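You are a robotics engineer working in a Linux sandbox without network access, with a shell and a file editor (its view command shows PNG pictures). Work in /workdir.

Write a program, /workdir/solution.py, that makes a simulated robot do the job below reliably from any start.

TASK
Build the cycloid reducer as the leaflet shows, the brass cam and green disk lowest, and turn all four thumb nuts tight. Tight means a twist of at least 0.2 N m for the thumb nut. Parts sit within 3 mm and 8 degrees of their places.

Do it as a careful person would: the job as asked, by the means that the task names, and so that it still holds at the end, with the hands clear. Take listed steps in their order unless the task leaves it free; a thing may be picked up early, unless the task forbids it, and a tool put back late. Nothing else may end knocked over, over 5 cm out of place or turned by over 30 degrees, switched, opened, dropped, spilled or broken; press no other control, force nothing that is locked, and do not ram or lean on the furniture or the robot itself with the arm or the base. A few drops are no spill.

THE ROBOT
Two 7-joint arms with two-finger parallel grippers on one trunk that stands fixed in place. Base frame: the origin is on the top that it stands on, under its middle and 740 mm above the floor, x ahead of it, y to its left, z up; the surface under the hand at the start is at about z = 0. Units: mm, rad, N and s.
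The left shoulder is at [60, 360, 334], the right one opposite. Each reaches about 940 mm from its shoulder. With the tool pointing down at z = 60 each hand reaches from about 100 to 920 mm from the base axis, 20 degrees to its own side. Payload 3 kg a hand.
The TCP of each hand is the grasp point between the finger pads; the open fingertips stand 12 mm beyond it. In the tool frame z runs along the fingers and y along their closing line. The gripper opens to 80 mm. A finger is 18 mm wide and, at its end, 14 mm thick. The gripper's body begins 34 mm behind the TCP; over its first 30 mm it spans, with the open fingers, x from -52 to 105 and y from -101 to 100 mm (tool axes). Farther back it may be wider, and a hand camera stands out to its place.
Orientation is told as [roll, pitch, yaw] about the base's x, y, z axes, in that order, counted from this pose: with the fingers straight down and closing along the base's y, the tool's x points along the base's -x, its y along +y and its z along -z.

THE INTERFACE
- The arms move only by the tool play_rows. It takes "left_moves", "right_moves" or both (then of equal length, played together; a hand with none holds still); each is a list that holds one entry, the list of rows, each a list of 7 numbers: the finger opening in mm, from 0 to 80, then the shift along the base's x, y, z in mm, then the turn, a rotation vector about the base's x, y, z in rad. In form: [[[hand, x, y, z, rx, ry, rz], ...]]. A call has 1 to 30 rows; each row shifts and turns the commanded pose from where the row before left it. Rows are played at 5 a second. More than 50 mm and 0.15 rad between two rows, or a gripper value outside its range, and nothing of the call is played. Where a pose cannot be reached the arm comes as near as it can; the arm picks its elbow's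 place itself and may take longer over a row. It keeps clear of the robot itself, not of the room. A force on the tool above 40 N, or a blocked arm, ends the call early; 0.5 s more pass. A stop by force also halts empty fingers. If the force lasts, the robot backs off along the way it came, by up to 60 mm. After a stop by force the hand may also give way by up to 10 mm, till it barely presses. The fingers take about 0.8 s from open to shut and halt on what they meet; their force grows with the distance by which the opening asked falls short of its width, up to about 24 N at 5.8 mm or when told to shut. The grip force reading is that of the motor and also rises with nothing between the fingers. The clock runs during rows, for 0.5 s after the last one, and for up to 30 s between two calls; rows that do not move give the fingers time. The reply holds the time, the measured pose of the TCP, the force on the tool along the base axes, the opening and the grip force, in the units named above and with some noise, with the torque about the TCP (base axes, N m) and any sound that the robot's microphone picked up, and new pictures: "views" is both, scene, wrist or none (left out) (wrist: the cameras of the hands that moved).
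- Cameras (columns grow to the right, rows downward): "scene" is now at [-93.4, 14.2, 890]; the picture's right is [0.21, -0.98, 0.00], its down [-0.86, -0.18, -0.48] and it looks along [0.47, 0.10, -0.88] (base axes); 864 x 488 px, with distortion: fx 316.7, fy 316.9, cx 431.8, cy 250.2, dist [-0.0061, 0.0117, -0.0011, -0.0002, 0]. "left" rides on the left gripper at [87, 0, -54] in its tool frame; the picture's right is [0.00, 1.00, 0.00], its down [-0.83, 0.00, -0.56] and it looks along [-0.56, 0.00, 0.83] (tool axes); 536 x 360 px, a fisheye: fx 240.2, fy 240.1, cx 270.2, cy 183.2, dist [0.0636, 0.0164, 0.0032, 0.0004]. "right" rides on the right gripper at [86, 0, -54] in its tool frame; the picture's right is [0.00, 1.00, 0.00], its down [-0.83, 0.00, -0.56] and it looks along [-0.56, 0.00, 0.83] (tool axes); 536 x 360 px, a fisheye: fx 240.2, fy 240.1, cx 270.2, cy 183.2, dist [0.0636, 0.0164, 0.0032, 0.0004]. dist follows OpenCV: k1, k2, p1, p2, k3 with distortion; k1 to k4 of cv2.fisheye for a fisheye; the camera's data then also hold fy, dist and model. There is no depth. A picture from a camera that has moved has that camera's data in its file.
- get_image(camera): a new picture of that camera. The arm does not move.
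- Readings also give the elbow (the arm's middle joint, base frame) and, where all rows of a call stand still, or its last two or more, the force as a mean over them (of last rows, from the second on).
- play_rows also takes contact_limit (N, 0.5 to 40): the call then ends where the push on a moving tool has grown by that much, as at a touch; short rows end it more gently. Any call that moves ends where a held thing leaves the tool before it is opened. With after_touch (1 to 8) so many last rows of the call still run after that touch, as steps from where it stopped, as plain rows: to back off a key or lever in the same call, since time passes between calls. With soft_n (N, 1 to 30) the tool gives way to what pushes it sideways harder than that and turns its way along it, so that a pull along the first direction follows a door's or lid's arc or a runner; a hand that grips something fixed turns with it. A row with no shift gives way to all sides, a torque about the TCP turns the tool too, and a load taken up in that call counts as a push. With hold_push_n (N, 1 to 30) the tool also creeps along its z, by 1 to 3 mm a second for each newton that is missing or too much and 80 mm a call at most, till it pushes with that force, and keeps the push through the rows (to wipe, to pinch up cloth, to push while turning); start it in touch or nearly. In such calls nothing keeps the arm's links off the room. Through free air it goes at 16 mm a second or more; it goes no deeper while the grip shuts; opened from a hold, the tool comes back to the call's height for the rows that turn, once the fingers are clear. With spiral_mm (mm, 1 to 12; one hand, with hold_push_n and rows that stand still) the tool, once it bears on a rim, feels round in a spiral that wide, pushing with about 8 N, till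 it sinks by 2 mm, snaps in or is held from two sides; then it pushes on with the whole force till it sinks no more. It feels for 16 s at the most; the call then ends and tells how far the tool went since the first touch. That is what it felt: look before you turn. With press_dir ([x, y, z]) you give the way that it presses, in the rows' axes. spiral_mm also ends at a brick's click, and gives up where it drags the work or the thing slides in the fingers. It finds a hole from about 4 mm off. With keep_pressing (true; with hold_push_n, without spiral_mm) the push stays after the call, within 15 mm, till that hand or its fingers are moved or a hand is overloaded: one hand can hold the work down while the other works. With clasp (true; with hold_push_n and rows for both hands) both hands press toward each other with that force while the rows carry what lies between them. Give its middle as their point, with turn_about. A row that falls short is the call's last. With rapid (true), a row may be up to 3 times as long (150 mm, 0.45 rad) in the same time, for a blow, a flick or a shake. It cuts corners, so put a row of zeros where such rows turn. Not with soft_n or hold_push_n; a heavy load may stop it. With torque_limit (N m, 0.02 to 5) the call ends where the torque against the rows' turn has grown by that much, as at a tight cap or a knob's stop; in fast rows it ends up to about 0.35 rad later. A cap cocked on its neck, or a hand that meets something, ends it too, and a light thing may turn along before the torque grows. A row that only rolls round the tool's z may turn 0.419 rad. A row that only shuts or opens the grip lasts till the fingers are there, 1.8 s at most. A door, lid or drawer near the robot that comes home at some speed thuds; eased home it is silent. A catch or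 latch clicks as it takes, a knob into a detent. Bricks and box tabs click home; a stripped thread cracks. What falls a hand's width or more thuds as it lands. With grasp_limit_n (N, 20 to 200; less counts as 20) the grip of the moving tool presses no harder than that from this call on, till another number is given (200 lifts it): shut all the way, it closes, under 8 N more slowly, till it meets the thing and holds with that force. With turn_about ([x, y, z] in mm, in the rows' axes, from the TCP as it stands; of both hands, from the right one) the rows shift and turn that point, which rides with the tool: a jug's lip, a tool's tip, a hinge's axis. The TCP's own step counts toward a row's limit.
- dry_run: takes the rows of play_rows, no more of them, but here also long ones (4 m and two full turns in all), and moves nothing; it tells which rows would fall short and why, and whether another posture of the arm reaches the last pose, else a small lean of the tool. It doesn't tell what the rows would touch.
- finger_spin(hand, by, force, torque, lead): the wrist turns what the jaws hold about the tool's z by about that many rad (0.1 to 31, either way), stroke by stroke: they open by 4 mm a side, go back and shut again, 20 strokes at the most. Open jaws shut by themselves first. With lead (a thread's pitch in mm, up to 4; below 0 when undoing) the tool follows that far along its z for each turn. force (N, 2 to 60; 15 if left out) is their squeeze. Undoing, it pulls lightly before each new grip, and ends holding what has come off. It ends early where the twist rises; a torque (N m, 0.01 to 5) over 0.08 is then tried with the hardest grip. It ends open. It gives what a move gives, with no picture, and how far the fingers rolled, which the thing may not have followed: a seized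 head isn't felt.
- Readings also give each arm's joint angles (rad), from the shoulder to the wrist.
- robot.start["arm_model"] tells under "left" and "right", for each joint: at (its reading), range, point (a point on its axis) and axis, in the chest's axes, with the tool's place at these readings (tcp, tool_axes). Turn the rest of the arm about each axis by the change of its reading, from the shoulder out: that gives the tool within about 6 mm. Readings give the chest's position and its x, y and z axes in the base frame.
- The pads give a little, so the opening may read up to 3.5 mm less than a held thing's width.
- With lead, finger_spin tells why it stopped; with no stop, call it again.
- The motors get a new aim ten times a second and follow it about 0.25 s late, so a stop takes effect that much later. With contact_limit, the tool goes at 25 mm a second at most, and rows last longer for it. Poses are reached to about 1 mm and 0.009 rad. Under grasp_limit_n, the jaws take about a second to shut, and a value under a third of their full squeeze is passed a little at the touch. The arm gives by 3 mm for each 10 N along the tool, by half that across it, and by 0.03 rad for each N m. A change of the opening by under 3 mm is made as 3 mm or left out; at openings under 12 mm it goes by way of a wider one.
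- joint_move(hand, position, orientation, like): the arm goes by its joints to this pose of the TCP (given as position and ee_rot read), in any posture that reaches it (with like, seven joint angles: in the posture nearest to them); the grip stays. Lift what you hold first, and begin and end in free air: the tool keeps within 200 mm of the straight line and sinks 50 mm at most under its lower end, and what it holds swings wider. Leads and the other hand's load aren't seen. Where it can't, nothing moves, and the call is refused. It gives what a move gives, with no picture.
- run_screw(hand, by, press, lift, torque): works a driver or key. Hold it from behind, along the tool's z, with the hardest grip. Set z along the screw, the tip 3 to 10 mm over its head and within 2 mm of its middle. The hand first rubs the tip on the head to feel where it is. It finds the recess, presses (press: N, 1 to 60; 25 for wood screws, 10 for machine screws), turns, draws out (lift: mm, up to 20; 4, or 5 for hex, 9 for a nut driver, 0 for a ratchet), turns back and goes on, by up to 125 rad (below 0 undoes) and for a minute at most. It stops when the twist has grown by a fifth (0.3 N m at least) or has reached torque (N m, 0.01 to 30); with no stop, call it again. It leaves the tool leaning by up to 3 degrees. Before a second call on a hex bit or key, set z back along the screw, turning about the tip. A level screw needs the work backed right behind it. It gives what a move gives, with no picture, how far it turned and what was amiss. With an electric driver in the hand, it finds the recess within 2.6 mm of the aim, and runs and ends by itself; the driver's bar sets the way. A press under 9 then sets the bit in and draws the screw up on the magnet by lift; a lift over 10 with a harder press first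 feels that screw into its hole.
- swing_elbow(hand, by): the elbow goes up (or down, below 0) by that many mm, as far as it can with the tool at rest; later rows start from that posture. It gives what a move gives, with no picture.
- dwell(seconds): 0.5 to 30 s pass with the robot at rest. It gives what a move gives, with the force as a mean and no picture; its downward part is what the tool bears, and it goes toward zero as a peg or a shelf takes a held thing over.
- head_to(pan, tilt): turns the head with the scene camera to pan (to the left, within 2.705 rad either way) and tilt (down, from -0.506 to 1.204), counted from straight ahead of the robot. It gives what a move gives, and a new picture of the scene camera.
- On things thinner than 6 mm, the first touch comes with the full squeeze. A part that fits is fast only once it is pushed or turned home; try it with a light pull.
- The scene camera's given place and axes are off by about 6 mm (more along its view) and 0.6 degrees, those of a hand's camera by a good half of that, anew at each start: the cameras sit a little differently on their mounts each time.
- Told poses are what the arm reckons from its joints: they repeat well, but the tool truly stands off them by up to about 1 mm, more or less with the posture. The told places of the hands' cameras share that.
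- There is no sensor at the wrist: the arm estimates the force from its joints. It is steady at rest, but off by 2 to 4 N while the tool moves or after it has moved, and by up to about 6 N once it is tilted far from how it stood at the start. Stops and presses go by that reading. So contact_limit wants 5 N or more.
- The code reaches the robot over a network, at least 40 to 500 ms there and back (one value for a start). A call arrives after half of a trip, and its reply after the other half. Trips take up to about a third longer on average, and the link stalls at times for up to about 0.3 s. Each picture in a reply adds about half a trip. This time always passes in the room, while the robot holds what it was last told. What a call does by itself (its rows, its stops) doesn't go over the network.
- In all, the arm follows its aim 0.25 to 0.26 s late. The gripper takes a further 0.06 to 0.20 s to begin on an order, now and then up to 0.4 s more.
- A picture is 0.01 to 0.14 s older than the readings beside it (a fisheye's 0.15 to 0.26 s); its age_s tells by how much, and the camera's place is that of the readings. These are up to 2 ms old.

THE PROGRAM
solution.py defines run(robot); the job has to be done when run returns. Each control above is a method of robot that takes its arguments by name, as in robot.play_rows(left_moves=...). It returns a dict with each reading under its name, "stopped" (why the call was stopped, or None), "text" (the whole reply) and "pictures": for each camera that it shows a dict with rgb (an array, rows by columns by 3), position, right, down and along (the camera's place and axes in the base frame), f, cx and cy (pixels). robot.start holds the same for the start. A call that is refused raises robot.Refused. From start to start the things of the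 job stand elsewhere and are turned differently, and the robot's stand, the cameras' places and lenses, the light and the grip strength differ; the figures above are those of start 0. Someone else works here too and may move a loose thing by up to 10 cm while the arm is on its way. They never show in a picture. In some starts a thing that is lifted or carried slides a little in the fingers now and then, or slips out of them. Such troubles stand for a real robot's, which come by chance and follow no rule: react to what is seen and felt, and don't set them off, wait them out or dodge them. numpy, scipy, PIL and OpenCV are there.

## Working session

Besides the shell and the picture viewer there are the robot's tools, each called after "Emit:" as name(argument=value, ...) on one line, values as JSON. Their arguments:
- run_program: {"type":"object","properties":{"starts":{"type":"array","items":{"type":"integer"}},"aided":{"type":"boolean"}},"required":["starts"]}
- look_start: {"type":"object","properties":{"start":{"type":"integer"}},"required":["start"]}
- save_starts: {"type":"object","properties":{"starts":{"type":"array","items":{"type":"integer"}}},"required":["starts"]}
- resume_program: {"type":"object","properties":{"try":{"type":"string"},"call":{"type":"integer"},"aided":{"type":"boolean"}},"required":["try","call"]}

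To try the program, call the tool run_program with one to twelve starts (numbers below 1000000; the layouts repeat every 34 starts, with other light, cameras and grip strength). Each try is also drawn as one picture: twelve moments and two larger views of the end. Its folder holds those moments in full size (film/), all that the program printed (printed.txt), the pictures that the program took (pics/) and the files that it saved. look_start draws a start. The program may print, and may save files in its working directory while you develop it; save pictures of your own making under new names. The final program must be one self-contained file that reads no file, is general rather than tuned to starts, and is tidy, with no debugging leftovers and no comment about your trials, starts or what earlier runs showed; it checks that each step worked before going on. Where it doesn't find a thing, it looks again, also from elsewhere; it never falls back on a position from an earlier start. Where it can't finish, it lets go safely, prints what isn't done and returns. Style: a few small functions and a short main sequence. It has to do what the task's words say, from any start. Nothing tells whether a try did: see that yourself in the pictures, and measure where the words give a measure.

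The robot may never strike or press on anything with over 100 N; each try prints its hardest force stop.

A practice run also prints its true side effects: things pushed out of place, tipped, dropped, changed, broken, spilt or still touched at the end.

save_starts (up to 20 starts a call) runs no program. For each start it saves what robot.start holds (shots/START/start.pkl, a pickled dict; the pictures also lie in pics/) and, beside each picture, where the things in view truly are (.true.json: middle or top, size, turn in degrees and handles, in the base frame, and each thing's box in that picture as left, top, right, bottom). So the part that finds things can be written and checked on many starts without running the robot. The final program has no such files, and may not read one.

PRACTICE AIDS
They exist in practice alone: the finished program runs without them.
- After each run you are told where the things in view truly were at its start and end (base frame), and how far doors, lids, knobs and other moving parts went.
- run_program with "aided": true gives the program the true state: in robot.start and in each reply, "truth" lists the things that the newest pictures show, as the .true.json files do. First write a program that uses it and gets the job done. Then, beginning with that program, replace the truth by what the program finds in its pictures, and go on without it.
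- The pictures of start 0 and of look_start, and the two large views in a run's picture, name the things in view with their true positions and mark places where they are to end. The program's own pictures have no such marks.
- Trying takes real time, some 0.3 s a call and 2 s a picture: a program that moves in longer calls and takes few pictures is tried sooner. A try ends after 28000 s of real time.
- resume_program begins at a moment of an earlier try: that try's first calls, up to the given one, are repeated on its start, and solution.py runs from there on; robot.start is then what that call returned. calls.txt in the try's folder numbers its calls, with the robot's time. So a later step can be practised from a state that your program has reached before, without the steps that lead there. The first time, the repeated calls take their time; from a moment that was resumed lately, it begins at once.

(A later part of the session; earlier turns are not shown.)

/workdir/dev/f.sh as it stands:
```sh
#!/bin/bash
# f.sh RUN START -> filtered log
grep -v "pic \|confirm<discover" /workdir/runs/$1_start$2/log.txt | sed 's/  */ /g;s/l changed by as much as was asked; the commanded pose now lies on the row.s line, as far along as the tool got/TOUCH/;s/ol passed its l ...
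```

Emit:
run_program(starts=[2,13,7,20,33,34,11,12,16,17], aided=true)

```text
start 2: the program ran to its end; ended at 2060 s after 847 calls; force stops 1, the hardest at 40 N; side effects: none; picture: runs/041_start2/film.png
truly, at the start (base frame, mm): ring roller middle [206.0, -112.0, 11.0], turned -51.0 degrees; ring roller middle [515.0, -252.0, 11.0], turned 6.0 degrees; ring roller middle [398.0, -613.0, 11.0], turned 72.0 degrees; ring roller middle [198.0, -550.0, 11.0], turned 176.0 degrees; ring roller middle [475.0, -179.0, 11.0], turned 150.0 degrees; ring roller middle [258.0, -282.0, 11.0], turned 90.0 degrees; ring roller middle [159.0, -195.0, 11.0], turned -61.0 degrees; ring roller middle [169.0, -318.0, 11.0], turned -133.0 degrees; brass cam middle [126.0, -65.0, 5.0], turned 53.0 degrees; lobed disk middle [134.0, 167.0, 4.0], turned 136.0 degrees; steel cam middle [84.0, -11.0, 5.0], turned 99.0 degrees; lobed disk middle [393.0, 271.0, 4.0], turned 37.0 degrees; output flange middle [472.0, -68.0, 25.0], turned 50.0 degrees; ball bearing middle [429.0, -361.0, 6.0], turned 6.0 degrees; spider cover middle [461.0, 102.0, 4.0], turned -96.0 degrees; thumb nut middle [412.0, -298.0, 6.0], turned 14.0 degrees
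truly, at the end (base frame, mm): ring roller middle [366.0, -150.0, 89.0], turned 117.0 degrees; ring roller middle [350.0, -110.0, 89.0], turned -5.0 degrees; ring roller middle [349.0, -189.0, 89.0], turned 173.0 degrees; ring roller middle [310.0, -206.0, 89.0], turned -94.0 degrees; ring roller middle [310.0, -94.0, 89.0], turned -167.0 degrees; ring roller middle [254.0, -150.0, 89.0], turned -125.0 degrees; ring roller middle [270.0, -189.0, 89.0], turned -50.0 degrees; ring roller middle [162.0, -324.0, 9.0], turned 143.0 degrees; brass cam middle [126.0, -65.0, 5.0], turned 53.0 degrees; lobed disk middle [134.0, 167.0, 4.0], turned 136.0 degrees; steel cam middle [84.0, -11.0, 5.0], turned 99.0 degrees; lobed disk middle [393.0, 271.0, 4.0], turned 37.0 degrees; output flange middle [472.0, -68.0, 25.0], turned 50.0 degrees; ball bearing middle [429.0, -361.0, 6.0], turned 6.0 degrees; spider cover middle [320.0, 90.0, 4.0], turned -73.0 degrees; thumb nut middle [412.0, -298.0, 6.0], turned 14.0 degrees
Trying again: the roller is not quite where it was.
Trying again: the roller cannot be reached from here.
Trying again: the cover was missed.
Trying again: the roller cannot be reached from here.
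Trying again: the cover was missed.
Trying again: the roller cannot be reached from here.
Trying again: the part slipped out of the fingers.
Trying again: the roller cannot be reached from here.
Trying again: the roller is not quite where it was.
Trying again: the roller cannot be reached from here.
Trying again: the cover was missed.
Trying again: the roller cannot be reached from here.
Trying again: the roller is not quite where it was.
Trying again: the roller cannot be reached from here.
Trying again: the cover was missed.
Trying again: the roller cannot be reached from here.
Not done: the roller did not go in. Still to fit: roller, brass cam, green disk, steel cam, yellow disk, flange, bearing, cover, nut, nut, nut, nut. No nut is tight yet.
calls 847 cpu 934

start 13: the program ran to its end; ended at 2005 s after 762 calls; force stops 0; side effects: none; picture: runs/041_start13/film.png
truly, at the start (base frame, mm): ring roller middle [481.0, -223.0, 11.0], turned -175.0 degrees; ring roller middle [438.0, -246.0, 11.0], turned -44.0 degrees; ring roller middle [196.0, -226.0, 11.0], turned -68.0 degrees; ring roller middle [165.0, -402.0, 9.0], turned -108.0 degrees; ring roller middle [112.0, -232.0, 11.0], turned -176.0 degrees; ring roller middle [371.0, -306.0, 11.0], turned 31.0 degrees; ring roller middle [400.0, -184.0, 11.0], turned -117.0 degrees; ring roller middle [417.0, -499.0, 11.0], turned 164.0 degrees; brass cam middle [301.0, 179.0, 5.0], turned -134.0 degrees; lobed disk middle [82.0, -115.0, 4.0], turned -2.0 degrees; steel cam middle [345.0, 44.0, 5.0], turned -94.0 degrees; lobed disk middle [104.0, 120.0, 4.0], turned 156.0 degrees; output flange middle [347.0, -712.0, 25.0], turned 129.0 degrees; ball bearing middle [486.0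, -433.0, 6.0], turned -126.0 degrees; spider cover middle [453.0, 33.0, 4.0], turned -89.0 degrees; thumb nut middle [478.0, -588.0, 6.0], turned 130.0 degrees
truly, at the end (base frame, mm): ring roller middle [270.0, -190.0, 89.0], turned 140.0 degrees; ring roller middle [366.0, -150.0, 89.0], turned 26.0 degrees; ring roller middle [254.0, -150.0, 89.0], turned 12.0 degrees; ring roller middle [270.0, -110.0, 89.0], turned 8.0 degrees; ring roller middle [350.0, -110.0, 89.0], turned 139.0 degrees; ring roller middle [310.0, -206.0, 89.0], turned 42.0 degrees; ring roller middle [310.0, -94.0, 89.0], turned -27.0 degrees; lobed disk middle [309.0, -151.0, 82.0], turned -38.0 degrees; lobed disk middle [309.0, -148.0, 91.0], turned -142.0 degrees; output flange middle [310.0, -150.0, 105.0], turned -142.0 degrees; ball bearing middle [310.0, -150.0, 108.0], turned -59.0 degrees; spider cover middle [310.0, -149.0, 107.0], turned 180.0 degrees; thumb nut middle [253.0, -207.0, 117.0], turned 167.0 degrees; thumb nut middle [367.0, -207.0, 117.0], turned -30.0 degrees; thumb nut middle [367.0, -93.0, 117.0], turned 60.0 degrees; thumb nut middle [253.0, -93.0, 117.0], turned 120.0 degrees
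Trying again: the cover was missed.
Trying again: the roller cannot be reached from here.
Trying again: the lying roller is not quite where it was.
Trying again: the roller cannot be reached from here.
Trying again: the cover was missed.
Trying again: the roller cannot be reached from here.
Trying again: the cover was missed.
Trying again: the roller cannot be reached from here.
The reducer is built and tight.
calls 762 cpu 181

start 7: the program ran to its end; ended at 1895 s after 658 calls; force stops 0; side effects: none; picture: runs/041_start7/film.png
truly, at the start (base frame, mm): ring roller middle [203.0, -231.0, 11.0], turned 61.0 degrees; ring roller middle [301.0, -507.0, 11.0], turned -175.0 degrees; ring roller middle [296.0, -648.0, 11.0], turned 100.0 degrees; ring roller middle [375.0, -720.0, 11.0], turned -89.0 degrees; ring roller middle [416.0, -88.0, 11.0], turned -30.0 degrees; ring roller middle [403.0, -582.0, 11.0], turned -107.0 degrees; ring roller middle [132.0, -458.0, 11.0], turned 120.0 degrees; ring roller middle [294.0, -315.0, 17.0], turned 139.0 degrees; brass cam middle [201.0, -117.0, 5.0], turned 43.0 degrees; lobed disk middle [174.0, 84.0, 4.0], turned -7.0 degrees; steel cam middle [465.0, -85.0, 5.0], turned 83.0 degrees; lobed disk middle [419.0, 242.0, 4.0], turned -92.0 degrees; output flange middle [471.0, -191.0, 25.0], turned 42.0 degrees; ball bearing middle [475.0, -471.0, 6.0], turned 21.0 degrees; spider cover middle [432.0, 37.0, 4.0], turned 160.0 degrees; thumb nut middle [472.0, -321.0, 6.0], turned 132.0 degrees
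truly, at the end (base frame, mm): ring roller middle [270.0, -190.0, 89.0], turned 47.0 degrees; ring roller middle [366.0, -150.0, 89.0], turned -84.0 degrees; ring roller middle [350.0, -190.0, 89.0], turned -134.0 degrees; ring roller middle [271.0, -110.0, 89.0], turned 68.0 degrees; ring roller middle [310.0, -206.0, 89.0], turned -42.0 degrees; ring roller middle [350.0, -110.0, 89.0], turned -51.0 degrees; ring roller middle [310.0, -94.0, 89.0], turned -105.0 degrees; ring roller middle [254.0, -150.0, 89.0], turned 141.0 degrees; lobed disk middle [309.0, -152.0, 82.0], turned -40.0 degrees; lobed disk middle [309.0, -146.0, 91.0], turned 116.0 degrees; output flange middle [310.0, -151.0, 105.0], turned -38.0 degrees; ball bearing middle [310.0, -151.0, 108.0], turned 77.0 degrees; spider cover middle [310.0, -150.0, 107.0], turned -180.0 degrees; thumb nut middle [367.0, -93.0, 117.0], turned 136.0 degrees; thumb nut middle [253.0, -93.0, 117.0], turned 41.0 degrees; thumb nut middle [367.0, -207.0, 117.0], turned 74.0 degrees
Trying again: the roller is gone.
The reducer is built and tight.
calls 658 cpu 159

start 20: the program ran to its end; ended at 1910 s after 728 calls; force stops 0; side effects: none; picture: runs/041_start20/film.png
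truly, at the start (base frame, mm): ring roller middle [452.0, -450.0, 11.0], turned -56.0 degrees; ring roller middle [431.0, -300.0, 11.0], turned 50.0 degrees; ring roller middle [228.0, -386.0, 9.0], turned -62.0 degrees; ring roller middle [181.0, -471.0, 11.0], turned 128.0 degrees; ring roller middle [337.0, -457.0, 17.0], turned 84.0 degrees; ring roller middle [303.0, -27.0, 11.0], turned 176.0 degrees; ring roller middle [404.0, -548.0, 11.0], turned -20.0 degrees; ring roller middle [197.0, -137.0, 11.0], turned -65.0 degrees; brass cam middle [274.0, 21.0, 5.0], turned -124.0 degrees; lobed disk middle [155.0, 202.0, 4.0], turned 128.0 degrees; steel cam middle [459.0, -126.0, 5.0], turned -117.0 degrees; lobed disk middle [440.0, 218.0, 4.0], turned 67.0 degrees; output flange middle [572.0, -425.0, 25.0], turned -119.0 degrees; ball bearing middle [92.0, -230.0, 6.0], turned 79.0 degrees; spider cover middle [409.0, 59.0, 4.0], turned -89.0 degrees; thumb nut middle [286.0, -540.0, 6.0], turned 135.0 degrees
truly, at the end (base frame, mm): ring roller middle [350.0, -110.0, 89.0], turned 47.0 degrees; ring roller middle [271.0, -189.0, 89.0], turned -166.0 degrees; ring roller middle [310.0, -94.0, 89.0], turned 140.0 degrees; ring roller middle [366.0, -150.0, 89.0], turned 175.0 degrees; ring roller middle [310.0, -206.0, 89.0], turned 60.0 degrees; ring roller middle [254.0, -150.0, 89.0], turned -134.0 degrees; lobed disk middle [309.0, -154.0, 82.0], turned 67.0 degrees; lobed disk middle [311.0, -145.0, 91.0], turned 68.0 degrees; output flange middle [310.0, -150.0, 105.0], turned -86.0 degrees; ball bearing middle [310.0, -150.0, 108.0], turned 67.0 degrees; spider cover middle [311.0, -150.0, 107.0], turned -90.0 degrees; thumb nut middle [367.0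, -207.0, 117.0], turned -175.0 degrees; thumb nut middle [253.0, -93.0, 117.0], turned -67.0 degrees; thumb nut middle [367.0, -93.0, 117.0], turned 58.0 degrees; thumb nut middle [253.0, -207.0, 117.0], turned 0.0 degrees
Trying again: the part slipped out of the fingers.
Trying again: the yellow disk is gone.
Trying again: the part slipped out of the fingers.
Trying again: the part slipped out of the fingers.
The reducer is built and tight.
calls 728 cpu 144

start 33: the program ran to its end; ended at 1954 s after 684 calls; force stops 2, the hardest at 40 N; side effects: none; picture: runs/041_start33/film.png
truly, at the start (base frame, mm): ring roller middle [198.0, -227.0, 11.0], turned 14.0 degrees; ring roller middle [114.0, -232.0, 11.0], turned -114.0 degrees; ring roller middle [473.0, -187.0, 11.0], turned -8.0 degrees; ring roller middle [390.0, -337.0, 11.0], turned 35.0 degrees; ring roller middle [239.0, 31.0, 11.0], turned -41.0 degrees; ring roller middle [284.0, -307.0, 17.0], turned 21.0 degrees; ring roller middle [139.0, -41.0, 11.0], turned 45.0 degrees; ring roller middle [317.0, -545.0, 11.0], turned -158.0 degrees; brass cam middle [305.0, 238.0, 5.0], turned 118.0 degrees; lobed disk middle [212.0, 184.0, 4.0], turned -98.0 degrees; steel cam middle [115.0, -143.0, 5.0], turned -139.0 degrees; lobed disk middle [26.0, 171.0, 4.0], turned -106.0 degrees; output flange middle [377.0, -123.0, 25.0], turned 25.0 degrees; ball bearing middle [409.0, -265.0, 6.0], turned 67.0 degrees; spider cover middle [374.0, 109.0, 4.0], turned -97.0 degrees; thumb nut middle [377.0, -558.0, 6.0], turned -165.0 degrees
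truly, at the end (base frame, mm): ring roller middle [204.0, -100.0, 89.0], turned 162.0 degrees; ring roller middle [220.0, -140.0, 89.0], turned -114.0 degrees; ring roller middle [300.0, -60.0, 89.0], turned -97.0 degrees; ring roller middle [260.0, -156.0, 89.0], turned -63.0 degrees; ring roller middle [316.0, -100.0, 89.0], turned 100.0 degrees; ring roller middle [260.0, -44.0, 89.0], turned -1.0 degrees; ring roller middle [220.0, -60.0, 89.0], turned -12.0 degrees; lobed disk middle [262.0, -103.0, 82.0], turned 168.0 degrees; lobed disk middle [259.0, -98.0, 91.0], turned -140.0 degrees; output flange middle [261.0, -99.0, 105.0], turned 118.0 degrees; ball bearing middle [261.0, -99.0, 108.0], turned 57.0 degrees; spider cover middle [261.0, -99.0, 107.0], turned -90.0 degrees; thumb nut middle [203.0, -43.0, 117.0], turned -67.0 degrees; thumb nut middle [203.0, -157.0, 117.0], turned 61.0 degrees; thumb nut middle [317.0, -43.0, 117.0], turned 28.0 degrees; thumb nut middle [317.0, -157.0, 117.0], turned 52.0 degrees
Trying again: the part slipped out of the fingers.
The reducer is built and tight.
calls 684 cpu 160

start 34: the program ran to its end; ended at 1663 s after 825 calls; force stops 0; side effects: none; picture: runs/041_start34/film.png
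truly, at the start (base frame, mm): ring roller middle [474.0, -75.0, 11.0], turned -143.0 degrees; ring roller middle [381.0, 250.0, 11.0], turned 65.0 degrees; ring roller middle [483.0, -258.0, 11.0], turned 158.0 degrees; ring roller middle [174.0, -188.0, 11.0], turned 86.0 degrees; ring roller middle [186.0, 186.0, 11.0], turned -83.0 degrees; ring roller middle [138.0, 151.0, 11.0], turned 52.0 degrees; ring roller middle [202.0, 67.0, 11.0], turned -37.0 degrees; ring roller middle [514.0, 67.0, 11.0], turned 7.0 degrees; brass cam middle [202.0, 590.0, 5.0], turned 43.0 degrees; lobed disk middle [354.0, 548.0, 4.0], turned -170.0 degrees; steel cam middle [478.0, 193.0, 5.0], turned 58.0 degrees; lobed disk middle [247.0, 388.0, 4.0], turned -9.0 degrees; output flange middle [418.0, 49.0, 25.0], turned 168.0 degrees; ball bearing middle [91.0, -165.0, 6.0], turned -36.0 degrees; spider cover middle [419.0, 356.0, 4.0], turned -168.0 degrees; thumb nut middle [262.0, -329.0, 6.0], turned -37.0 degrees
truly, at the end (base frame, mm): ring roller middle [350.0, 110.0, 89.0], turned -110.0 degrees; ring roller middle [254.0, 150.0, 89.0], turned -25.0 degrees; ring roller middle [271.0, 110.0, 89.0], turned 170.0 degrees; ring roller middle [350.0, 190.0, 89.0], turned 96.0 degrees; ring roller middle [310.0, 206.0, 89.0], turned 30.0 degrees; ring roller middle [310.0, 94.0, 89.0], turned 19.0 degrees; ring roller middle [366.0, 150.0, 89.0], turned -48.0 degrees; ring roller middle [270.0, 190.0, 89.0], turned 97.0 degrees; lobed disk middle [309.0, 147.0, 82.0], turned 14.0 degrees; steel cam middle [310.0, 153.0, 92.0], turned -91.0 degrees; lobed disk middle [310.0, 155.0, 91.0], turned 64.0 degrees; output flange middle [451.0, 31.0, 29.0], turned 173.0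 degrees; ball bearing middle [91.0, -165.0, 6.0], turned -36.0 degrees; spider cover middle [419.0, 356.0, 4.0], turned -168.0 degrees; thumb nut middle [262.0, -329.0, 6.0], turned -37.0 degrees; thumb nut middle [190.0, -259.0, 6.0], turned -10.0 degrees
Trying again: the brass cam is gone.
Trying again: the part slipped out of the fingers.
Trying again: the part slipped out of the fingers.
Not done: the flange was not found. Still to fit: flange, bearing, cover, nut, nut, nut, nut. No nut is tight yet.
calls 825 cpu 305

start 11: the program ran to its end; ended at 1878 s after 666 calls; force stops 1, the hardest at 40 N; side effects: none; picture: runs/041_start11/film.png
truly, at the start (base frame, mm): ring roller middle [265.0, -360.0, 11.0], turned -21.0 degrees; ring roller middle [376.0, -467.0, 11.0], turned -151.0 degrees; ring roller middle [421.0, 21.0, 11.0], turned -77.0 degrees; ring roller middle [580.0, -281.0, 11.0], turned 174.0 degrees; ring roller middle [249.0, 175.0, 11.0], turned -24.0 degrees; ring roller middle [177.0, -174.0, 11.0], turned 7.0 degrees; ring roller middle [414.0, -285.0, 11.0], turned 147.0 degrees; ring roller middle [466.0, -230.0, 11.0], turned 94.0 degrees; brass cam middle [168.0, 37.0, 5.0], turned 154.0 degrees; lobed disk middle [415.0, 425.0, 4.0], turned 165.0 degrees; steel cam middle [507.0, 49.0, 5.0], turned -88.0 degrees; lobed disk middle [199.0, 430.0, 4.0], turned -26.0 degrees; output flange middle [146.0, -40.0, 25.0], turned -2.0 degrees; ball bearing middle [486.0, -25.0, 6.0], turned 123.0 degrees; spider cover middle [418.0, 230.0, 4.0], turned -80.0 degrees; thumb nut middle [406.0, -189.0, 6.0], turned 6.0 degrees
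truly, at the end (base frame, mm): ring roller middle [350.0, 90.0, 89.0], turned -9.0 degrees; ring roller middle [350.0, 10.0, 89.0], turned -8.0 degrees; ring roller middle [254.0, 50.0, 89.0], turned 25.0 degrees; ring roller middle [310.0, 106.0, 89.0], turned -95.0 degrees; ring roller middle [366.0, 50.0, 89.0], turned -35.0 degrees; ring roller middle [310.0, -6.0, 89.0], turned 31.0 degrees; ring roller middle [270.0, 90.0, 89.0], turned -160.0 degrees; ring roller middle [270.0, 11.0, 89.0], turned 83.0 degrees; lobed disk middle [309.0, 46.0, 82.0], turned 64.0 degrees; lobed disk middle [311.0, 53.0, 91.0], turned 12.0 degrees; output flange middle [310.0, 50.0, 105.0], turned 64.0 degrees; ball bearing middle [310.0, 50.0, 108.0], turned 74.0 degrees; spider cover middle [311.0, 50.0, 107.0], turned -90.0 degrees; thumb nut middle [253.0, -7.0, 117.0], turned -13.0 degrees; thumb nut middle [367.0, 107.0, 117.0], turned 170.0 degrees; thumb nut middle [253.0, 107.0, 117.0], turned -175.0 degrees
Trying again: the roller is gone.
The reducer is built and tight.
calls 666 cpu 174

start 12: the program ran to its end; ended at 1996 s after 791 calls; force stops 0; side effects: none; picture: runs/041_start12/film.png
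truly, at the start (base frame, mm): ring roller middle [400.0, 147.0, 11.0], turned 173.0 degrees; ring roller middle [495.0, 9.0, 11.0], turned 113.0 degrees; ring roller middle [176.0, 14.0, 11.0], turned -162.0 degrees; ring roller middle [273.0, 29.0, 11.0], turned -156.0 degrees; ring roller middle [369.0, -36.0, 11.0], turned 173.0 degrees; ring roller middle [159.0, -64.0, 11.0], turned 32.0 degrees; ring roller middle [366.0, 35.0, 11.0], turned 46.0 degrees; ring roller middle [126.0, 44.0, 11.0], turned 47.0 degrees; brass cam middle [480.0, 114.0, 5.0], turned 22.0 degrees; lobed disk middle [447.0, 521.0, 4.0], turned 93.0 degrees; steel cam middle [470.0, 209.0, 5.0], turned -112.0 degrees; lobed disk middle [250.0, 623.0, 4.0], turned 98.0 degrees; output flange middle [479.0, -104.0, 25.0], turned 129.0 degrees; ball bearing middle [107.0, -161.0, 6.0], turned -15.0 degrees; spider cover middle [445.0, 370.0, 4.0], turned -90.0 degrees; thumb nut middle [424.0, 62.0, 6.0], turned -132.0 degrees
truly, at the end (base frame, mm): ring roller middle [310.0, 94.0, 89.0], turned 105.0 degrees; ring roller middle [350.0, 190.0, 89.0], turned 124.0 degrees; ring roller middle [310.0, 206.0, 89.0], turned 149.0 degrees; ring roller middle [366.0, 150.0, 89.0], turned -179.0 degrees; ring roller middle [270.0, 190.0, 89.0], turned -159.0 degrees; ring roller middle [270.0, 110.0, 89.0], turned 0.0 degrees; ring roller middle [254.0, 150.0, 89.0], turned 35.0 degrees; ring roller middle [349.0, 110.0, 89.0], turned -9.0 degrees; lobed disk middle [310.0, 149.0, 82.0], turned -89.0 degrees; lobed disk middle [308.0, 153.0, 91.0], turned 168.0 degrees; output flange middle [310.0, 150.0, 105.0], turned 169.0 degrees; ball bearing middle [310.0, 150.0, 108.0], turned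 -159.0 degrees; spider cover middle [310.0, 150.0, 107.0], turned -90.0 degrees; thumb nut middle [367.0, 93.0, 117.0], turned 155.0 degrees; thumb nut middle [253.0, 207.0, 117.0], turned 10.0 degrees; thumb nut middle [367.0, 207.0, 117.0], turned -10.0 degrees
Trying again: the part slipped out of the fingers.
Trying again: the part slipped out of the fingers.
Trying again: the bearing is not on its seat.
Trying again: the nut was missed.
The reducer is built and tight.
calls 791 cpu 174

start 16: the program ran to its end; ended at 2067 s after 677 calls; force stops 0; side effects: none; picture: runs/041_start16/film.png
truly, at the start (base frame, mm): ring roller middle [388.0, -375.0, 11.0], turned -108.0 degrees; ring roller middle [572.0, -445.0, 11.0], turned 50.0 degrees; ring roller middle [323.0, -180.0, 11.0], turned -33.0 degrees; ring roller middle [258.0, -251.0, 17.0], turned 21.0 degrees; ring roller middle [563.0, -329.0, 11.0], turned -73.0 degrees; ring roller middle [73.0, -155.0, 11.0], turned -28.0 degrees; ring roller middle [209.0, -100.0, 11.0], turned -33.0 degrees; ring roller middle [115.0, -100.0, 11.0], turned 47.0 degrees; brass cam middle [147.0, 229.0, 5.0], turned -40.0 degrees; lobed disk middle [147.0, 29.0, 4.0], turned -70.0 degrees; steel cam middle [420.0, -20.0, 5.0], turned -176.0 degrees; lobed disk middle [251.0, 341.0, 4.0], turned 58.0 degrees; output flange middle [476.0, -142.0, 25.0], turned 52.0 degrees; ball bearing middle [386.0, -480.0, 6.0], turned 175.0 degrees; spider cover middle [475.0, 209.0, 4.0], turned 179.0 degrees; thumb nut middle [631.0, -433.0, 6.0], turned -163.0 degrees
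truly, at the end (base frame, mm): ring roller middle [350.0, -10.0, 89.0], turned -38.0 degrees; ring roller middle [350.0, -90.0, 89.0], turned 129.0 degrees; ring roller middle [254.0, -50.0, 89.0], turned 136.0 degrees; ring roller middle [310.0, -106.0, 89.0], turned 19.0 degrees; ring roller middle [270.0, -90.0, 89.0], turned -154.0 degrees; ring roller middle [366.0, -50.0, 89.0], turned 30.0 degrees; lobed disk middle [310.0, -54.0, 82.0], turned 65.0 degrees; lobed disk middle [310.0, -48.0, 91.0], turned -90.0 degrees; output flange middle [310.0, -50.0, 105.0], turned 12.0 degrees; ball bearing middle [310.0, -50.0, 108.0], turned -106.0 degrees; spider cover middle [309.0, -49.0, 107.0], turned 90.0 degrees; thumb nut middle [253.0, -107.0, 117.0], turned -119.0 degrees; thumb nut middle [367.0, 7.0, 117.0], turned -8.0 degrees; thumb nut middle [253.0, 7.0, 117.0], turned -132.0 degrees; thumb nut middle [367.0, -107.0, 117.0], turned -63.0 degrees
Trying again: the roller is gone.
Trying again: the part slipped out of the fingers.
Trying again: the part slipped out of the fingers.
The reducer is built and tight.
calls 677 cpu 188

start 17: the program ran to its end; ended at 2021 s after 685 calls; force stops 0; side effects: none; picture: runs/041_start17/film.png
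truly, at the start (base frame, mm): ring roller middle [321.0, 33.0, 11.0], turned 9.0 degrees; ring roller middle [455.0, 71.0, 11.0], turned 113.0 degrees; ring roller middle [74.0, -63.0, 11.0], turned 127.0 degrees; ring roller middle [329.0, -290.0, 11.0], turned -10.0 degrees; ring roller middle [98.0, 34.0, 11.0], turned -98.0 degrees; ring roller middle [388.0, -311.0, 11.0], turned 165.0 degrees; ring roller middle [304.0, -244.0, 11.0], turned -177.0 degrees; ring roller middle [484.0, -94.0, 11.0], turned -78.0 degrees; brass cam middle [342.0, 449.0, 5.0], turned -32.0 degrees; lobed disk middle [212.0, 310.0, 4.0], turned 55.0 degrees; steel cam middle [491.0, 131.0, 5.0], turned -68.0 degrees; lobed disk middle [251.0, 586.0, 4.0], turned -140.0 degrees; output flange middle [436.0, -27.0, 25.0], turned -86.0 degrees; ball bearing middle [396.0, -115.0, 6.0], turned 87.0 degrees; spider cover middle [509.0, 431.0, 4.0], turned 162.0 degrees; thumb nut middle [288.0, -340.0, 6.0], turned 51.0 degrees
truly, at the end (base frame, mm): ring roller middle [366.0, 150.0, 89.0], turned -11.0 degrees; ring roller middle [310.0, 206.0, 89.0], turned 113.0 degrees; ring roller middle [350.0, 110.0, 89.0], turned 115.0 degrees; ring roller middle [270.0, 111.0, 89.0], turned 113.0 degrees; ring roller middle [310.0, 94.0, 89.0], turned -154.0 degrees; ring roller middle [270.0, 190.0, 89.0], turned -94.0 degrees; ring roller middle [350.0, 190.0, 89.0], turned -178.0 degrees; ring roller middle [254.0, 150.0, 89.0], turned -49.0 degrees; lobed disk middle [309.0, 148.0, 82.0], turned -39.0 degrees; lobed disk middle [311.0, 152.0, 91.0], turned -38.0 degrees; output flange middle [311.0, 150.0, 105.0], turned -90.0 degrees; ball bearing middle [311.0, 150.0, 108.0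], turned 122.0 degrees; spider cover middle [310.0, 149.0, 107.0], turned 90.0 degrees; thumb nut middle [253.0, 93.0, 117.0], turned -157.0 degrees; thumb nut middle [253.0, 207.0, 117.0], turned 81.0 degrees; thumb nut middle [367.0, 93.0, 117.0], turned 115.0 degrees
The reducer is built and tight.
calls 685 cpu 149
```

```bash
cd /workdir; dev/f.sh 041 2 | awk '/install ROLLER/{n++} n>=8' | cut -c1-170 | head -150
```

```text
 > install ROLLER call 246
 joint_move right [0.476, -0.222, 0.066, 2.918, 0.026, 0.438, -1.445] None
 reaches NO choose [ 171.3 -316.1 22.8] fall short: row 22, 23 (row 22: the arm would meet the robot's body; short by 24.0 mm and 0.0 rad; no clear posture reac l [ 500.3
 reaches NO choose [ 171.9 -317.9 22.8] fall short: row 22, 23 (row 22: the arm would meet the robot's body; short by 27.0 mm and 0.0 rad; no clear posture reac l [ 500.3
 reaches NO choose [ 171.7 -319.7 22.8] fall short: row 23, 24 (row 23: the arm would meet the robot's body; short by 39.0 mm and 0.0 rad; no clear posture reac l [ 500.3
 reaches NO choose [ 174.1 -316.2 22.8] fall short: row 23, 24 (row 23: the arm would meet the robot's body; short by 15.0 mm and 0.0 rad; no clear posture reac l [ 500.3
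 reaches NO choose [ 174.3 -319. 22.8] fall short: row 22, 23 (row 22: the arm would meet the robot's body; short by 28.0 mm and 0.0 rad; no clear posture reac l [ 500.3 
 reaches NO choose [ 173.6 -291.8 21.8] fall short: row 22, 23 (row 22: the arm would meet the robot's body; short by 66.0 mm and 0.0 rad; no clear posture reac l [ 500.3
 reaches NO choose [ 168.3 -291.1 21.8] fall short: row 22, 23 (row 22: the arm would meet the robot's body; short by 67.0 mm and 0.0 rad; no clear posture reac l [ 500.3
 reaches NO choose [ 160.9 -291.7 22.4] fall short: row 21, 22 (row 21: the arm would meet the robot's body; short by 49.0 mm and 0.0 rad; no clear posture reac l [ 500.3
 reaches NO choose [ 166.5 -290.9 22.8] fall short: row 22, 23 (row 22: the arm would meet the robot's body; short by 15.0 mm and 0.0 rad; no clear posture reac l [ 500.3
 reaches NO choose [ 171.9 -291.3 22.8] fall short: row 22, 23 (row 22: the arm would meet the robot's body; short by 8.0 mm and 0.0 rad; no clear posture reach l [ 500.3
 reaches NO choose [ 185.1 -338.6 22.4] fall short: row 22, 23 (row 22: the arm would meet the robot's body; short by 42.0 mm and 0.0 rad; no clear posture reac l [ 500.3
 reaches NO choose [ 180.8 -341.7 22.4] fall short: row 23, 24 (row 23: the arm would meet the robot's body; short by 53.0 mm and 0.0 rad; no clear posture reac l [ 500.3
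 reaches NO choose [ 179.2 -342.9 22.4] fall short: row 23, 24 (row 23: the arm would meet the robot's body; short by 49.0 mm and 0.0 rad; no clear posture reac l [ 500.3
 reaches NO choose [ 168.6 -345.3 22.8] fall short: row 23, 24 (row 23: the arm would meet the robot's body; short by 41.0 mm and 0.0 rad; no clear posture reac l [ 500.3
 reaches NO choose [ 190.5 -332.4 21.8] fall short: row 22, 23 (row 22: the arm would meet the robot's body; short by 58.0 mm and 0.0 rad; no clear posture reac l [ 500.3
 > grasp left cover [ 460.7 100.6 0. ] polar [456.8 -27.2 13.2 -24.4 -0. -0. ] call 269
 feel_to [-0.3 -0.3 0.8 0.1 -0.2 0.4] l [ 465.1 152. 49. ] F [-0.2 -0.3 2.6] w 25.2 el 19 
 fit confirm<close_in cover 0.97 [-0.6 0.2 -0. 0. 0. 0. ] at [ 459.3 102. 0. ]
 fit confirm<close_in cover 0.97 [-0.3 -0.1 -0. -0. 0.1 0. ] at [459.4 101.8 -0. ]
 feel_to [ 0.2 -0.4 0.9 0.1 -0.2 0.3] l [ 465.5 152.1 24. ] F [-0.7 -0.6 3.4] w 25.2 el 17 
 feel_to [-0.4 0.2 0.8 0.1 -0.2 0.3] l [ 464.9 152.7 13.9] F [-0.4 0.8 2.6] w 25.2 el 17 
 grip l [ 464.9 152.7 14. ] F [-1.1 0.8 3.4] w 17.6 el 17 
 fit inspect cover 0.95 [ 0.9 -0.1 0.1 0. 0.2 0.5] at [-50.3 0.2 13.8]
 feel_to [ 19.8 -26.2 32.7 -0.3 -0.1 0.3] l [ 274.7 -404. 104.3] F [-2.4 -1.2 -0.5] w 17.6 el 68 TOUCH
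 feel_to [ 19.3 -21.8 55.2 -0.4 -0.3 0.1] l [ 274.2 -399.6 96.8] F [ 3.6 -3.6 -2.4] w 17.6 el 69 TOUCH
 feel_to [ 2.8 1.9 -0.3 -0.3 -0.1 0.3] l [ 291.1 -338.7 41.3] F [ 1.1 -1.8 1.1] w 17.6 el 86 
 feel_to [ 2.9 1.6 0.6 -0.3 -0.1 0.3] l [ 291.2 -339. 72.2] F [-0.8 -2. -0.9] w 17.6 el 87 
 feel_to [ 3.4 2.3 0.2 -0.3 -0.1 0.3] l [ 312.3 -372.3 111.8] F [ 0.6 0.8 -0.5] w 17.6 el 76 
 > put_aside call 288
 joint_move left [1.164, 0.888, 0.119, 1.347, -0.29, 0.738, -1.658] None
 joint_move left [1.241, 0.883, 0.016, 1.351, -0.178, 0.726, -1.716] None
 feel_to [-0.2 -0.2 1. 0. -0.2 -0. ] l [ 350.9 129.5 14.2] F [-0.8 -0.8 2.2] w 17.6 el 16 TOUCH
 < install cpu 59
 > install ROLLER call 296
 > grasp left roller [ 201.2 -280.6 0. ] polar [655.8 -77.6 20. -46.2 -0. 0. ] call 298
 fit confirm<notice roller 0.08 [ 0. -0.1 0. -0. 0. 0. ] at [ 198. -285.2 0. ]
!! Trying again: the roller is not quite where it was.
 > install ROLLER call 301
 reaches NO choose [ 169.6 -323.7 22.8] fall short: row 5, 6 (row 5: the arm would meet the robot's body; short by 31.0 mm and 0.0 rad; no clear posture reaches l [ 201.2
 reaches NO choose [ 170.1 -326.5 22.8] fall short: row 5, 6 (row 5: the arm would meet the robot's body; short by 37.0 mm and 0.0 rad; no clear posture reaches l [ 201.2
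 reaches NO choose [ 169.6 -329.2 22.8] fall short: row 6, 7 (row 6: the arm would meet the robot's body; short by 51.0 mm and 0.0 rad; no clear posture reaches l [ 201.2
 reaches NO choose [ 167.6 -325.5 22.8] fall short: row 5, 6 (row 5: the arm would meet the robot's body; short by 37.0 mm and 0.0 rad; no clear posture reaches l [ 201.2
 reaches NO choose [ 166.9 -323.8 22.8] fall short: row 6, 7 (row 6: the arm would meet the robot's body; short by 44.0 mm and 0.0 rad; no clear posture reaches l [ 201.2
 reaches NO choose [ 167.6 -327.4 22.8] fall short: row 5, 6 (row 5: the arm would meet the robot's body; short by 49.0 mm and 0.0 rad; no clear posture reaches l [ 201.2
 reaches NO choose [ 162.3 -299.1 22.8] fall short: row 5, 6 (row 5: the arm would meet the robot's body; short by 31.0 mm and 0.0 rad; no clear posture reaches l [ 201.2
 reaches NO choose [ 167.6 -299.5 22.8] fall short: row 6, 7 (row 6: the arm would meet the robot's body; short by 25.0 mm and 0.0 rad; no clear posture reaches l [ 201.2
 reaches NO choose [ 157. -299.7 22.8] fall short: row 6, 7 (row 6: the arm would meet the robot's body; short by 38.0 mm and 0.0 rad; no clear posture reaches l [ 201.2 
 reaches NO choose [ 177.6 -303.3 22.8] fall short: row 6, 7 (row 6: the arm would meet the robot's body; short by 24.0 mm and 0.0 rad; no clear posture reaches l [ 201.2
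 reaches NO choose [ 172. -300.7 21.8] fall short: row 4, 5 (row 4: the arm would meet the robot's body; short by 67.0 mm and 0.0 rad; no clear posture reaches l [ 201.2 
 reaches NO choose [ 185.1 -342.5 22.4] fall short: row 6, 7 (row 6: the arm would meet the robot's body; short by 45.0 mm and 0.0 rad; no clear posture reaches l [ 201.2
 reaches NO choose [ 181.6 -346.5 22.4] fall short: row 5, 6 (row 5: the arm would meet the robot's body; short by 55.0 mm and 0.0 rad; no clear posture reaches l [ 201.2
 reaches NO choose [ 175.3 -350.9 22.8] fall short: row 5, 6 (row 5: the arm would meet the robot's body; short by 34.0 mm and 0.0 rad; no clear posture reaches l [ 201.2
 reaches NO choose [ 170.3 -352.9 22.8] fall short: row 5, 6 (row 5: the arm would meet the robot's body; short by 39.0 mm and 0.0 rad; no clear posture reaches l [ 201.2
 reaches NO choose [ 177.9 -303.5 23. ] fall short: row 7, 8, 9, 10, 11, 12, 13, 14, 15, 16, 17, 18, 19, 20, 21, 22 (row 7: the arm would meet the other arm; sh l [ 201.2
 reaches NO choose [ 175.4 -302.4 22.7] fall short: row 15, 18, 19, 20, 21, 22 (row 15: the arm is stretched; short by 3.0 mm and 0.105 rad; no clear posture re l [ 201.2
 joint_move left [-0.014, -0.333, 0.012, 1.84, 0.0, 1.639, -0.002] None
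!! Trying again: the roller cannot be reached from here.
 > install ROLLER call 339
 reaches NO choose [ 169.6 -323.7 22.8] fall short: row 22, 23 (row 22: the arm would meet the robot's body; short by 31.0 mm and 0.0 rad; no clear posture reac l [ 499.7
 reaches NO choose [ 170.1 -326.5 22.8] fall short: row 23, 24 (row 23: the arm would meet the robot's body; short by 37.0 mm and 0.0 rad; no clear posture reac l [ 499.7
 reaches NO choose [ 169.6 -329.2 22.8] fall short: row 23, 24 (row 23: the arm would meet the robot's body; short by 51.0 mm and 0.0 rad; no clear posture reac l [ 499.7
 reaches NO choose [ 167.6 -325.5 22.8] fall short: row 22, 23 (row 22: the arm would meet the robot's body; short by 35.0 mm and 0.0 rad; no clear posture reac l [ 499.7
 reaches NO choose [ 166.9 -323.8 22.8] fall short: row 23, 24 (row 23: the arm would meet the robot's body; short by 44.0 mm and 0.0 rad; no clear posture reac l [ 499.7
 reaches NO choose [ 167.6 -327.4 22.8] fall short: row 23, 24 (row 23: the arm would meet the robot's body; short by 49.0 mm and 0.0 rad; no clear posture reac l [ 499.7
 reaches NO choose [ 162.3 -299.1 22.8] fall short: row 22, 23 (row 22: the arm would meet the robot's body; short by 32.0 mm and 0.0 rad; no clear posture reac l [ 499.7
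 reaches NO choose [ 167.6 -299.5 22.8] fall short: row 23, 24 (row 23: the arm would meet the robot's body; short by 25.0 mm and 0.0 rad; no clear posture reac l [ 499.7
 reaches NO choose [ 157. -299.7 22.8] fall short: row 22, 23 (row 22: the arm would meet the robot's body; short by 37.0 mm and 0.0 rad; no clear posture reac l [ 499.7 
 reaches NO choose [ 177.6 -303.3 22.8] fall short: row 22, 23 (row 22: the arm would meet the robot's body; short by 23.0 mm and 0.0 rad; no clear posture reac l [ 499.7
 reaches NO choose [ 172. -300.7 21.8] fall short: row 22, 23 (row 22: the arm would meet the robot's body; short by 69.0 mm and 0.0 rad; no clear posture reac l [ 499.7 
 reaches NO choose [ 185.1 -342.5 22.4] fall short: row 22, 23 (row 22: the arm would meet the robot's body; short by 44.0 mm and 0.0 rad; no clear posture reac l [ 499.7
 reaches NO choose [ 181.6 -346.5 22.4] fall short: row 23, 24 (row 23: the arm would meet the robot's body; short by 53.0 mm and 0.0 rad; no clear posture reac l [ 499.7
 reaches NO choose [ 175.3 -350.9 22.8] fall short: row 23, 24 (row 23: the arm would meet the robot's body; short by 34.0 mm and 0.0 rad; no clear posture reac l [ 499.7
 reaches NO choose [ 170.3 -352.9 22.8] fall short: row 23, 24 (row 23: the arm would meet the robot's body; short by 38.0 mm and 0.0 rad; no clear posture reac l [ 499.7
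 reaches NO choose [ 177.9 -303.5 23. ] fall short: row 22, 23 (row 22: the arm would meet the robot's body; short by 30.0 mm and 0.0 rad; no clear posture reac l [ 499.7
 reaches NO choose [ 175.4 -302.4 22.7] fall short: row 21, 22, 23 (row 21: the arm is stretched; short by 51.0 mm and 0.07 rad; no clear posture reaches the la l [ 499.7
 > grasp left cover [ 320. 90.3 0. ] polar [371.2 -38.1 15.1 -45.4 -14.3 0.1] call 362
 feel_to [-0.3 -0.6 1.2 0.3 -0.1 0.1] l [ 354. 134.5 50.5] F [-1.4 -1.1 1.5] w 25.6 el 19 
 fit confirm<close_in cover 0.95 [-0.3 0.2 0. -0. 0. 0. ] at [ 317.3 89.9 0. ]
 fit confirm<close_in cover 0.96 [ 0.1 -0.1 0. -0. -0. 0. ] at [ 317.5 89.9 0. ]
 feel_to [ 0.1 -0.2 0.9 0.2 0. 0. ] l [ 350.3 130.1 25.9] F [ 2. -1.2 2. ] w 25.6 el 31 
 feel_to [ 0.3 -0.1 2.8 0.2 0.1 0.1] l [ 350.5 130.2 17.8] F [-1.2 -1.2 2.2] w 25.6 el 34 TOUCH
!! Trying again: the cover was missed.
 > install ROLLER call 372
 joint_move left [0.583, 0.23, 0.099, 2.71, 0.834, 0.3, -2.382] None
 reaches NO choose [ 169.9 -324.7 22.8] fall short: row 13, 14 (row 13: the arm would meet the robot's body; short by 30.0 mm and 0.0 rad; no clear posture reac l [ 354.1
 reaches NO choose [ 170.2 -327.5 22.8] fall short: row 13, 14 (row 13: the arm would meet the robot's body; short by 39.0 mm and 0.0 rad; no clear posture reac l [ 354.1
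 reaches NO choose [ 169. -322.8 22.8] fall short: row 14, 15 (row 14: the arm would meet the robot's body; short by 38.0 mm and 0.0 rad; no clear posture reac l [ 354.1 
 reaches NO choose [ 169.6 -329.6 22.8] fall short: row 13, 14 (row 13: the arm would meet the robot's body; short by 51.0 mm and 0.0 rad; no clear posture reac l [ 354.1
 reaches NO choose [ 167.7 -326.4 22.8] fall short: row 13, 14 (row 13: the arm would meet the robot's body; short by 38.0 mm and 0.0 rad; no clear posture reac l [ 354.1
 reaches NO choose [ 165. -299.5 22.8] fall short: row 13, 14 (row 13: the arm would meet the robot's body; short by 28.0 mm and 0.0 rad; no clear posture reac l [ 354.1 
 reaches NO choose [ 159.6 -299.6 22.8] fall short: row 13, 14 (row 13: the arm would meet the other arm; short by 42.0 mm and 0.0 rad; no clear posture reaches l [ 354.1
 reaches NO choose [ 177.7 -303.7 22.8] fall short: row 12, 13 (row 12: the arm would meet the robot's body; short by 23.0 mm and 0.0 rad; no clear posture reac l [ 354.1
 reaches NO choose [ 169.9 -300.4 22.4] fall short: row 12, 13 (row 12: the arm would meet the robot's body; short by 52.0 mm and 0.0 rad; no clear posture reac l [ 354.1
 reaches NO choose [ 185.2 -342.8 22.4] fall short: row 12, 13 (row 12: the arm would meet the robot's body; short by 44.0 mm and 0.0 rad; no clear posture reac l [ 354.1
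 reaches NO choose [ 181.6 -346.9 22.4] fall short: row 13, 14 (row 13: the arm would meet the robot's body; short by 53.0 mm and 0.0 rad; no clear posture reac l [ 354.1
 reaches NO choose [ 175.4 -351.3 22.8] fall short: row 14, 15 (row 14: the arm would meet the robot's body; short by 32.0 mm and 0.0 rad; no clear posture reac l [ 354.1
 reaches NO choose [ 170.4 -353.2 22.8] fall short: row 14, 15 (row 14: the arm would meet the robot's body; short by 38.0 mm and 0.0 rad; no clear posture reac l [ 354.1
 reaches NO choose [ 178. -303.8 23. ] fall short: row 21, 22 (row 21: the arm would meet the robot's body; short by 31.0 mm and 0.0 rad; no clear posture reac l [ 354.1 
 reaches NO choose [ 175.4 -302.8 22.7] fall short: row 20, 21, 22, 23 (row 20: the arm is stretched; short by 44.0 mm and 0.087 rad; no clear posture reaches t l [ 354.1
!! Trying again: the roller cannot be reached from here.
 > install ROLLER call 389
 reaches NO choose [ 169.9 -324.7 22.8] fall short: row 22, 23 (row 22: the arm would meet the robot's body; short by 28.0 mm and 0.0 rad; no clear posture reac l [ 500.3
 reaches NO choose [ 170.2 -327.5 22.8] fall short: row 23, 24 (row 23: the arm would meet the robot's body; short by 38.0 mm and 0.0 rad; no clear posture reac l [ 500.3
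 reaches NO choose [ 169. -322.8 22.8] fall short: row 23, 24 (row 23: the arm would meet the robot's body; short by 37.0 mm and 0.0 rad; no clear posture reac l [ 500.3 
 reaches NO choose [ 169.6 -329.6 22.8] fall short: row 23, 24 (row 23: the arm would meet the robot's body; short by 49.0 mm and 0.0 rad; no clear posture reac l [ 500.3
 reaches NO choose [ 167.7 -326.4 22.8] fall short: row 23, 24 (row 23: the arm would meet the robot's body; short by 37.0 mm and 0.0 rad; no clear posture reac l [ 500.3
 reaches NO choose [ 165. -299.5 22.8] fall short: row 22, 23 (row 22: the arm would meet the robot's body; short by 27.0 mm and 0.0 rad; no clear posture reac l [ 500.3 
 reaches NO choose [ 159.6 -299.6 22.8] fall short: row 21, 22 (row 21: the arm would meet the robot's body; short by 32.0 mm and 0.0 rad; no clear posture reac l [ 500.3
 reaches NO choose [ 177.7 -303.7 22.8] fall short: row 22, 23 (row 22: the arm would meet the robot's body; short by 23.0 mm and 0.0 rad; no clear posture reac l [ 500.3
 reaches NO choose [ 169.9 -300.4 22.4] fall short: row 22, 23 (row 22: the arm would meet the robot's body; short by 51.0 mm and 0.0 rad; no clear posture reac l [ 500.3
 reaches NO choose [ 185.2 -342.8 22.4] fall short: row 22, 23 (row 22: the arm would meet the robot's body; short by 42.0 mm and 0.0 rad; no clear posture reac l [ 500.3
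 reaches NO choose [ 181.6 -346.9 22.4] fall short: row 23, 24 (row 23: the arm would meet the robot's body; short by 52.0 mm and 0.0 rad; no clear posture reac l [ 500.3
 reaches NO choose [ 175.4 -351.3 22.8] fall short: row 23, 24 (row 23: the arm would meet the robot's body; short by 32.0 mm and 0.0 rad; no clear posture reac l [ 500.3
 reaches NO choose [ 170.4 -353.2 22.8] fall short: row 23, 24 (row 23: the arm would meet the robot's body; short by 38.0 mm and 0.0 rad; no clear posture reac l [ 500.3
 reaches NO choose [ 178. -303.8 23. ] fall short: row 22, 23 (row 22: the arm would meet the robot's body; short by 32.0 mm and 0.0 rad; no clear posture reac l [ 500.3 
 reaches NO choose [ 175.4 -302.8 22.7] fall short: row 21, 22, 23 (row 21: the arm is stretched; short by 52.0 mm and 0.07 rad; no clear posture reaches the la l [ 500.3
 > grasp left cover [ 317.5 89.9 0. ] polar [ 424.6 -45.5 15.1 -128.6 -1.6 14.2] call 410
 feel_to [-0.2 0.2 -1. 0.1 -0.2 -0.2] l [ 363.2 54.5 48.3] F [-0.5 0.8 1.8] w 25.6 el 69 
 fit confirm<close_in cover 0.97 [ 0.3 -0.2 0. 0. 0. -0.1] at [ 318.2 90.6 0. ]
 fit confirm<close_in cover 0.97 [-0.2 0.1 0. 0. 0.1 -0. ] at [ 318.2 90.8 0. ]
 feel_to [-0.3 0.4 -1.4 0.1 0.3 -0.2] l [ 358.2 58.4 23.6] F [-0.4 -0.7 0.3] w 25.6 el 76 
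 feel_to [ 0.2 0.1 2.8 0.1 0.3 -0.2] l [ 358.7 58.1 17.8] F [-3. -0.2 0.8] w 25.6 el 78 TOUCH
!! Trying again: the cover was missed.
 > install ROLLER call 420
 joint_move left [0.679, 0.36, 0.098, 2.429, -0.017, 0.613, -3.033] None
 reaches NO choose [ 169.7 -323.8 22.8] fall short: row 16, 17 (row 16: the arm would meet the other arm; short by 31.0 mm and 0.0 rad; no clear posture reaches l [ 362.9
 reaches NO choose [ 170.2 -326.6 22.8] fall short: row 13, 14 (row 13: the arm would meet the robot's body; short by 37.0 mm and 0.0 rad; no clear posture reac l [ 362.9
 reaches NO choose [ 169.7 -329.3 22.8] fall short: row 12, 13 (row 12: the arm would meet the robot's body; short by 49.0 mm and 0.0 rad; no clear posture reac l [ 362.9
 reaches NO choose [ 167.6 -325.6 22.8] fall short: row 15, 16 (row 15: the arm would meet the robot's body; short by 35.0 mm and 0.0 rad; no clear posture reac l [ 362.9
 reaches NO choose [ 166.9 -323.9 22.8] fall short: row 18, 19 (row 18: the arm would meet the robot's body; short by 42.0 mm and 0.0 rad; no clear posture reac l [ 362.9
 reaches NO choose [ 167.6 -327.5 22.8] fall short: row 12, 13 (row 12: the arm would meet the robot's body; short by 48.0 mm and 0.0 rad; no clear posture reac l [ 362.9
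 reaches NO choose [ 162.4 -299.2 22.8] fall short: row 15, 16 (row 15: the arm would meet the robot's body; short by 31.0 mm and 0.0 rad; no clear posture reac l [ 362.9
 reaches NO choose [ 167.7 -299.6 22.8] fall short: row 13, 14 (row 13: the arm would meet the robot's body; short by 25.0 mm and 0.0 rad; no clear posture reac l [ 362.9
 reaches NO choose [ 157. -299.8 22.8] fall short: row 16, 17 (row 16: the arm would meet the robot's body; short by 45.0 mm and 0.0 rad; no clear posture reac l [ 362.9 
 reaches NO choose [ 177.7 -303.4 22.8] fall short: row 11, 12 (row 11: the arm would meet the robot's body; short by 24.0 mm and 0.0 rad; no clear posture reac l [ 362.9
 reaches NO choose [ 172.1 -300.8 21.8] fall short: row 11, 12 (row 11: the arm would meet the robot's body; short by 69.0 mm and 0.0 rad; no clear posture reac l [ 362.9
 reaches NO choose [ 185.2 -342.6 22.4] fall short: row 18, 19 (row 18: the arm would meet the robot's body; short by 42.0 mm and 0.0 rad; no clear posture reac l [ 362.9
 reaches NO choose [ 181.6 -346.6 22.4] fall short: row 17, 18 (row 17: the arm would meet the robot's body; short by 53.0 mm and 0.0 rad; no clear posture reac l [ 362.9
 reaches NO choose [ 175.4 -351. 22.8] fall short: row 15, 16 (row 15: the arm would meet the robot's body; short by 32.0 mm and 0.0 rad; no clear posture reac l [ 362.9 
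 reaches NO choose [ 170.4 -353. 22.8] fall short: row 14, 15 (row 14: the arm would meet the robot's body; short by 38.0 mm and 0.0 rad; no clear posture reac l [ 362.9 
 reaches NO choose [ 178. -303.6 23. ] fall short: row 17 (row 17: the arm would meet the robot's body; short by 40.0 mm and 0.0 rad; no clear posture reaches l [ 362.9 5
 reaches NO choose [ 175.5 -302.5 22.7] fall short: row 16 (row 16: the arm is stretched; short by 31.0 mm and 0.227 rad; no clear posture reaches the last pose l [ 362.9
!! Trying again: the roller cannot be reached from here.
 > install ROLLER call 440
 reaches NO choose [ 169.7 -323.8 22.8] fall short: row 22, 23 (row 22: the arm would meet the robot's body; short by 30.0 mm and 0.0 rad; no clear posture reac l [ 500.3
 reaches NO choose [ 170.2 -326.6 22.8] fall short: row 23, 24 (row 23: the arm would meet the robot's body; short by 35.0 mm and 0.0 rad; no clear posture reac l [ 500.3
 reaches NO choose [ 169.7 -329.3 22.8] fall short: row 23, 24 (row 23: the arm would meet the robot's body; short by 49.0 mm and 0.0 rad; no clear posture reac l [ 500.3
 reaches NO choose [ 167.6 -325.6 22.8] fall short: row 22, 23 (row 22: the arm would meet the robot's body; short by 34.0 mm and 0.0 rad; no clear posture reac l [ 500.3
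```

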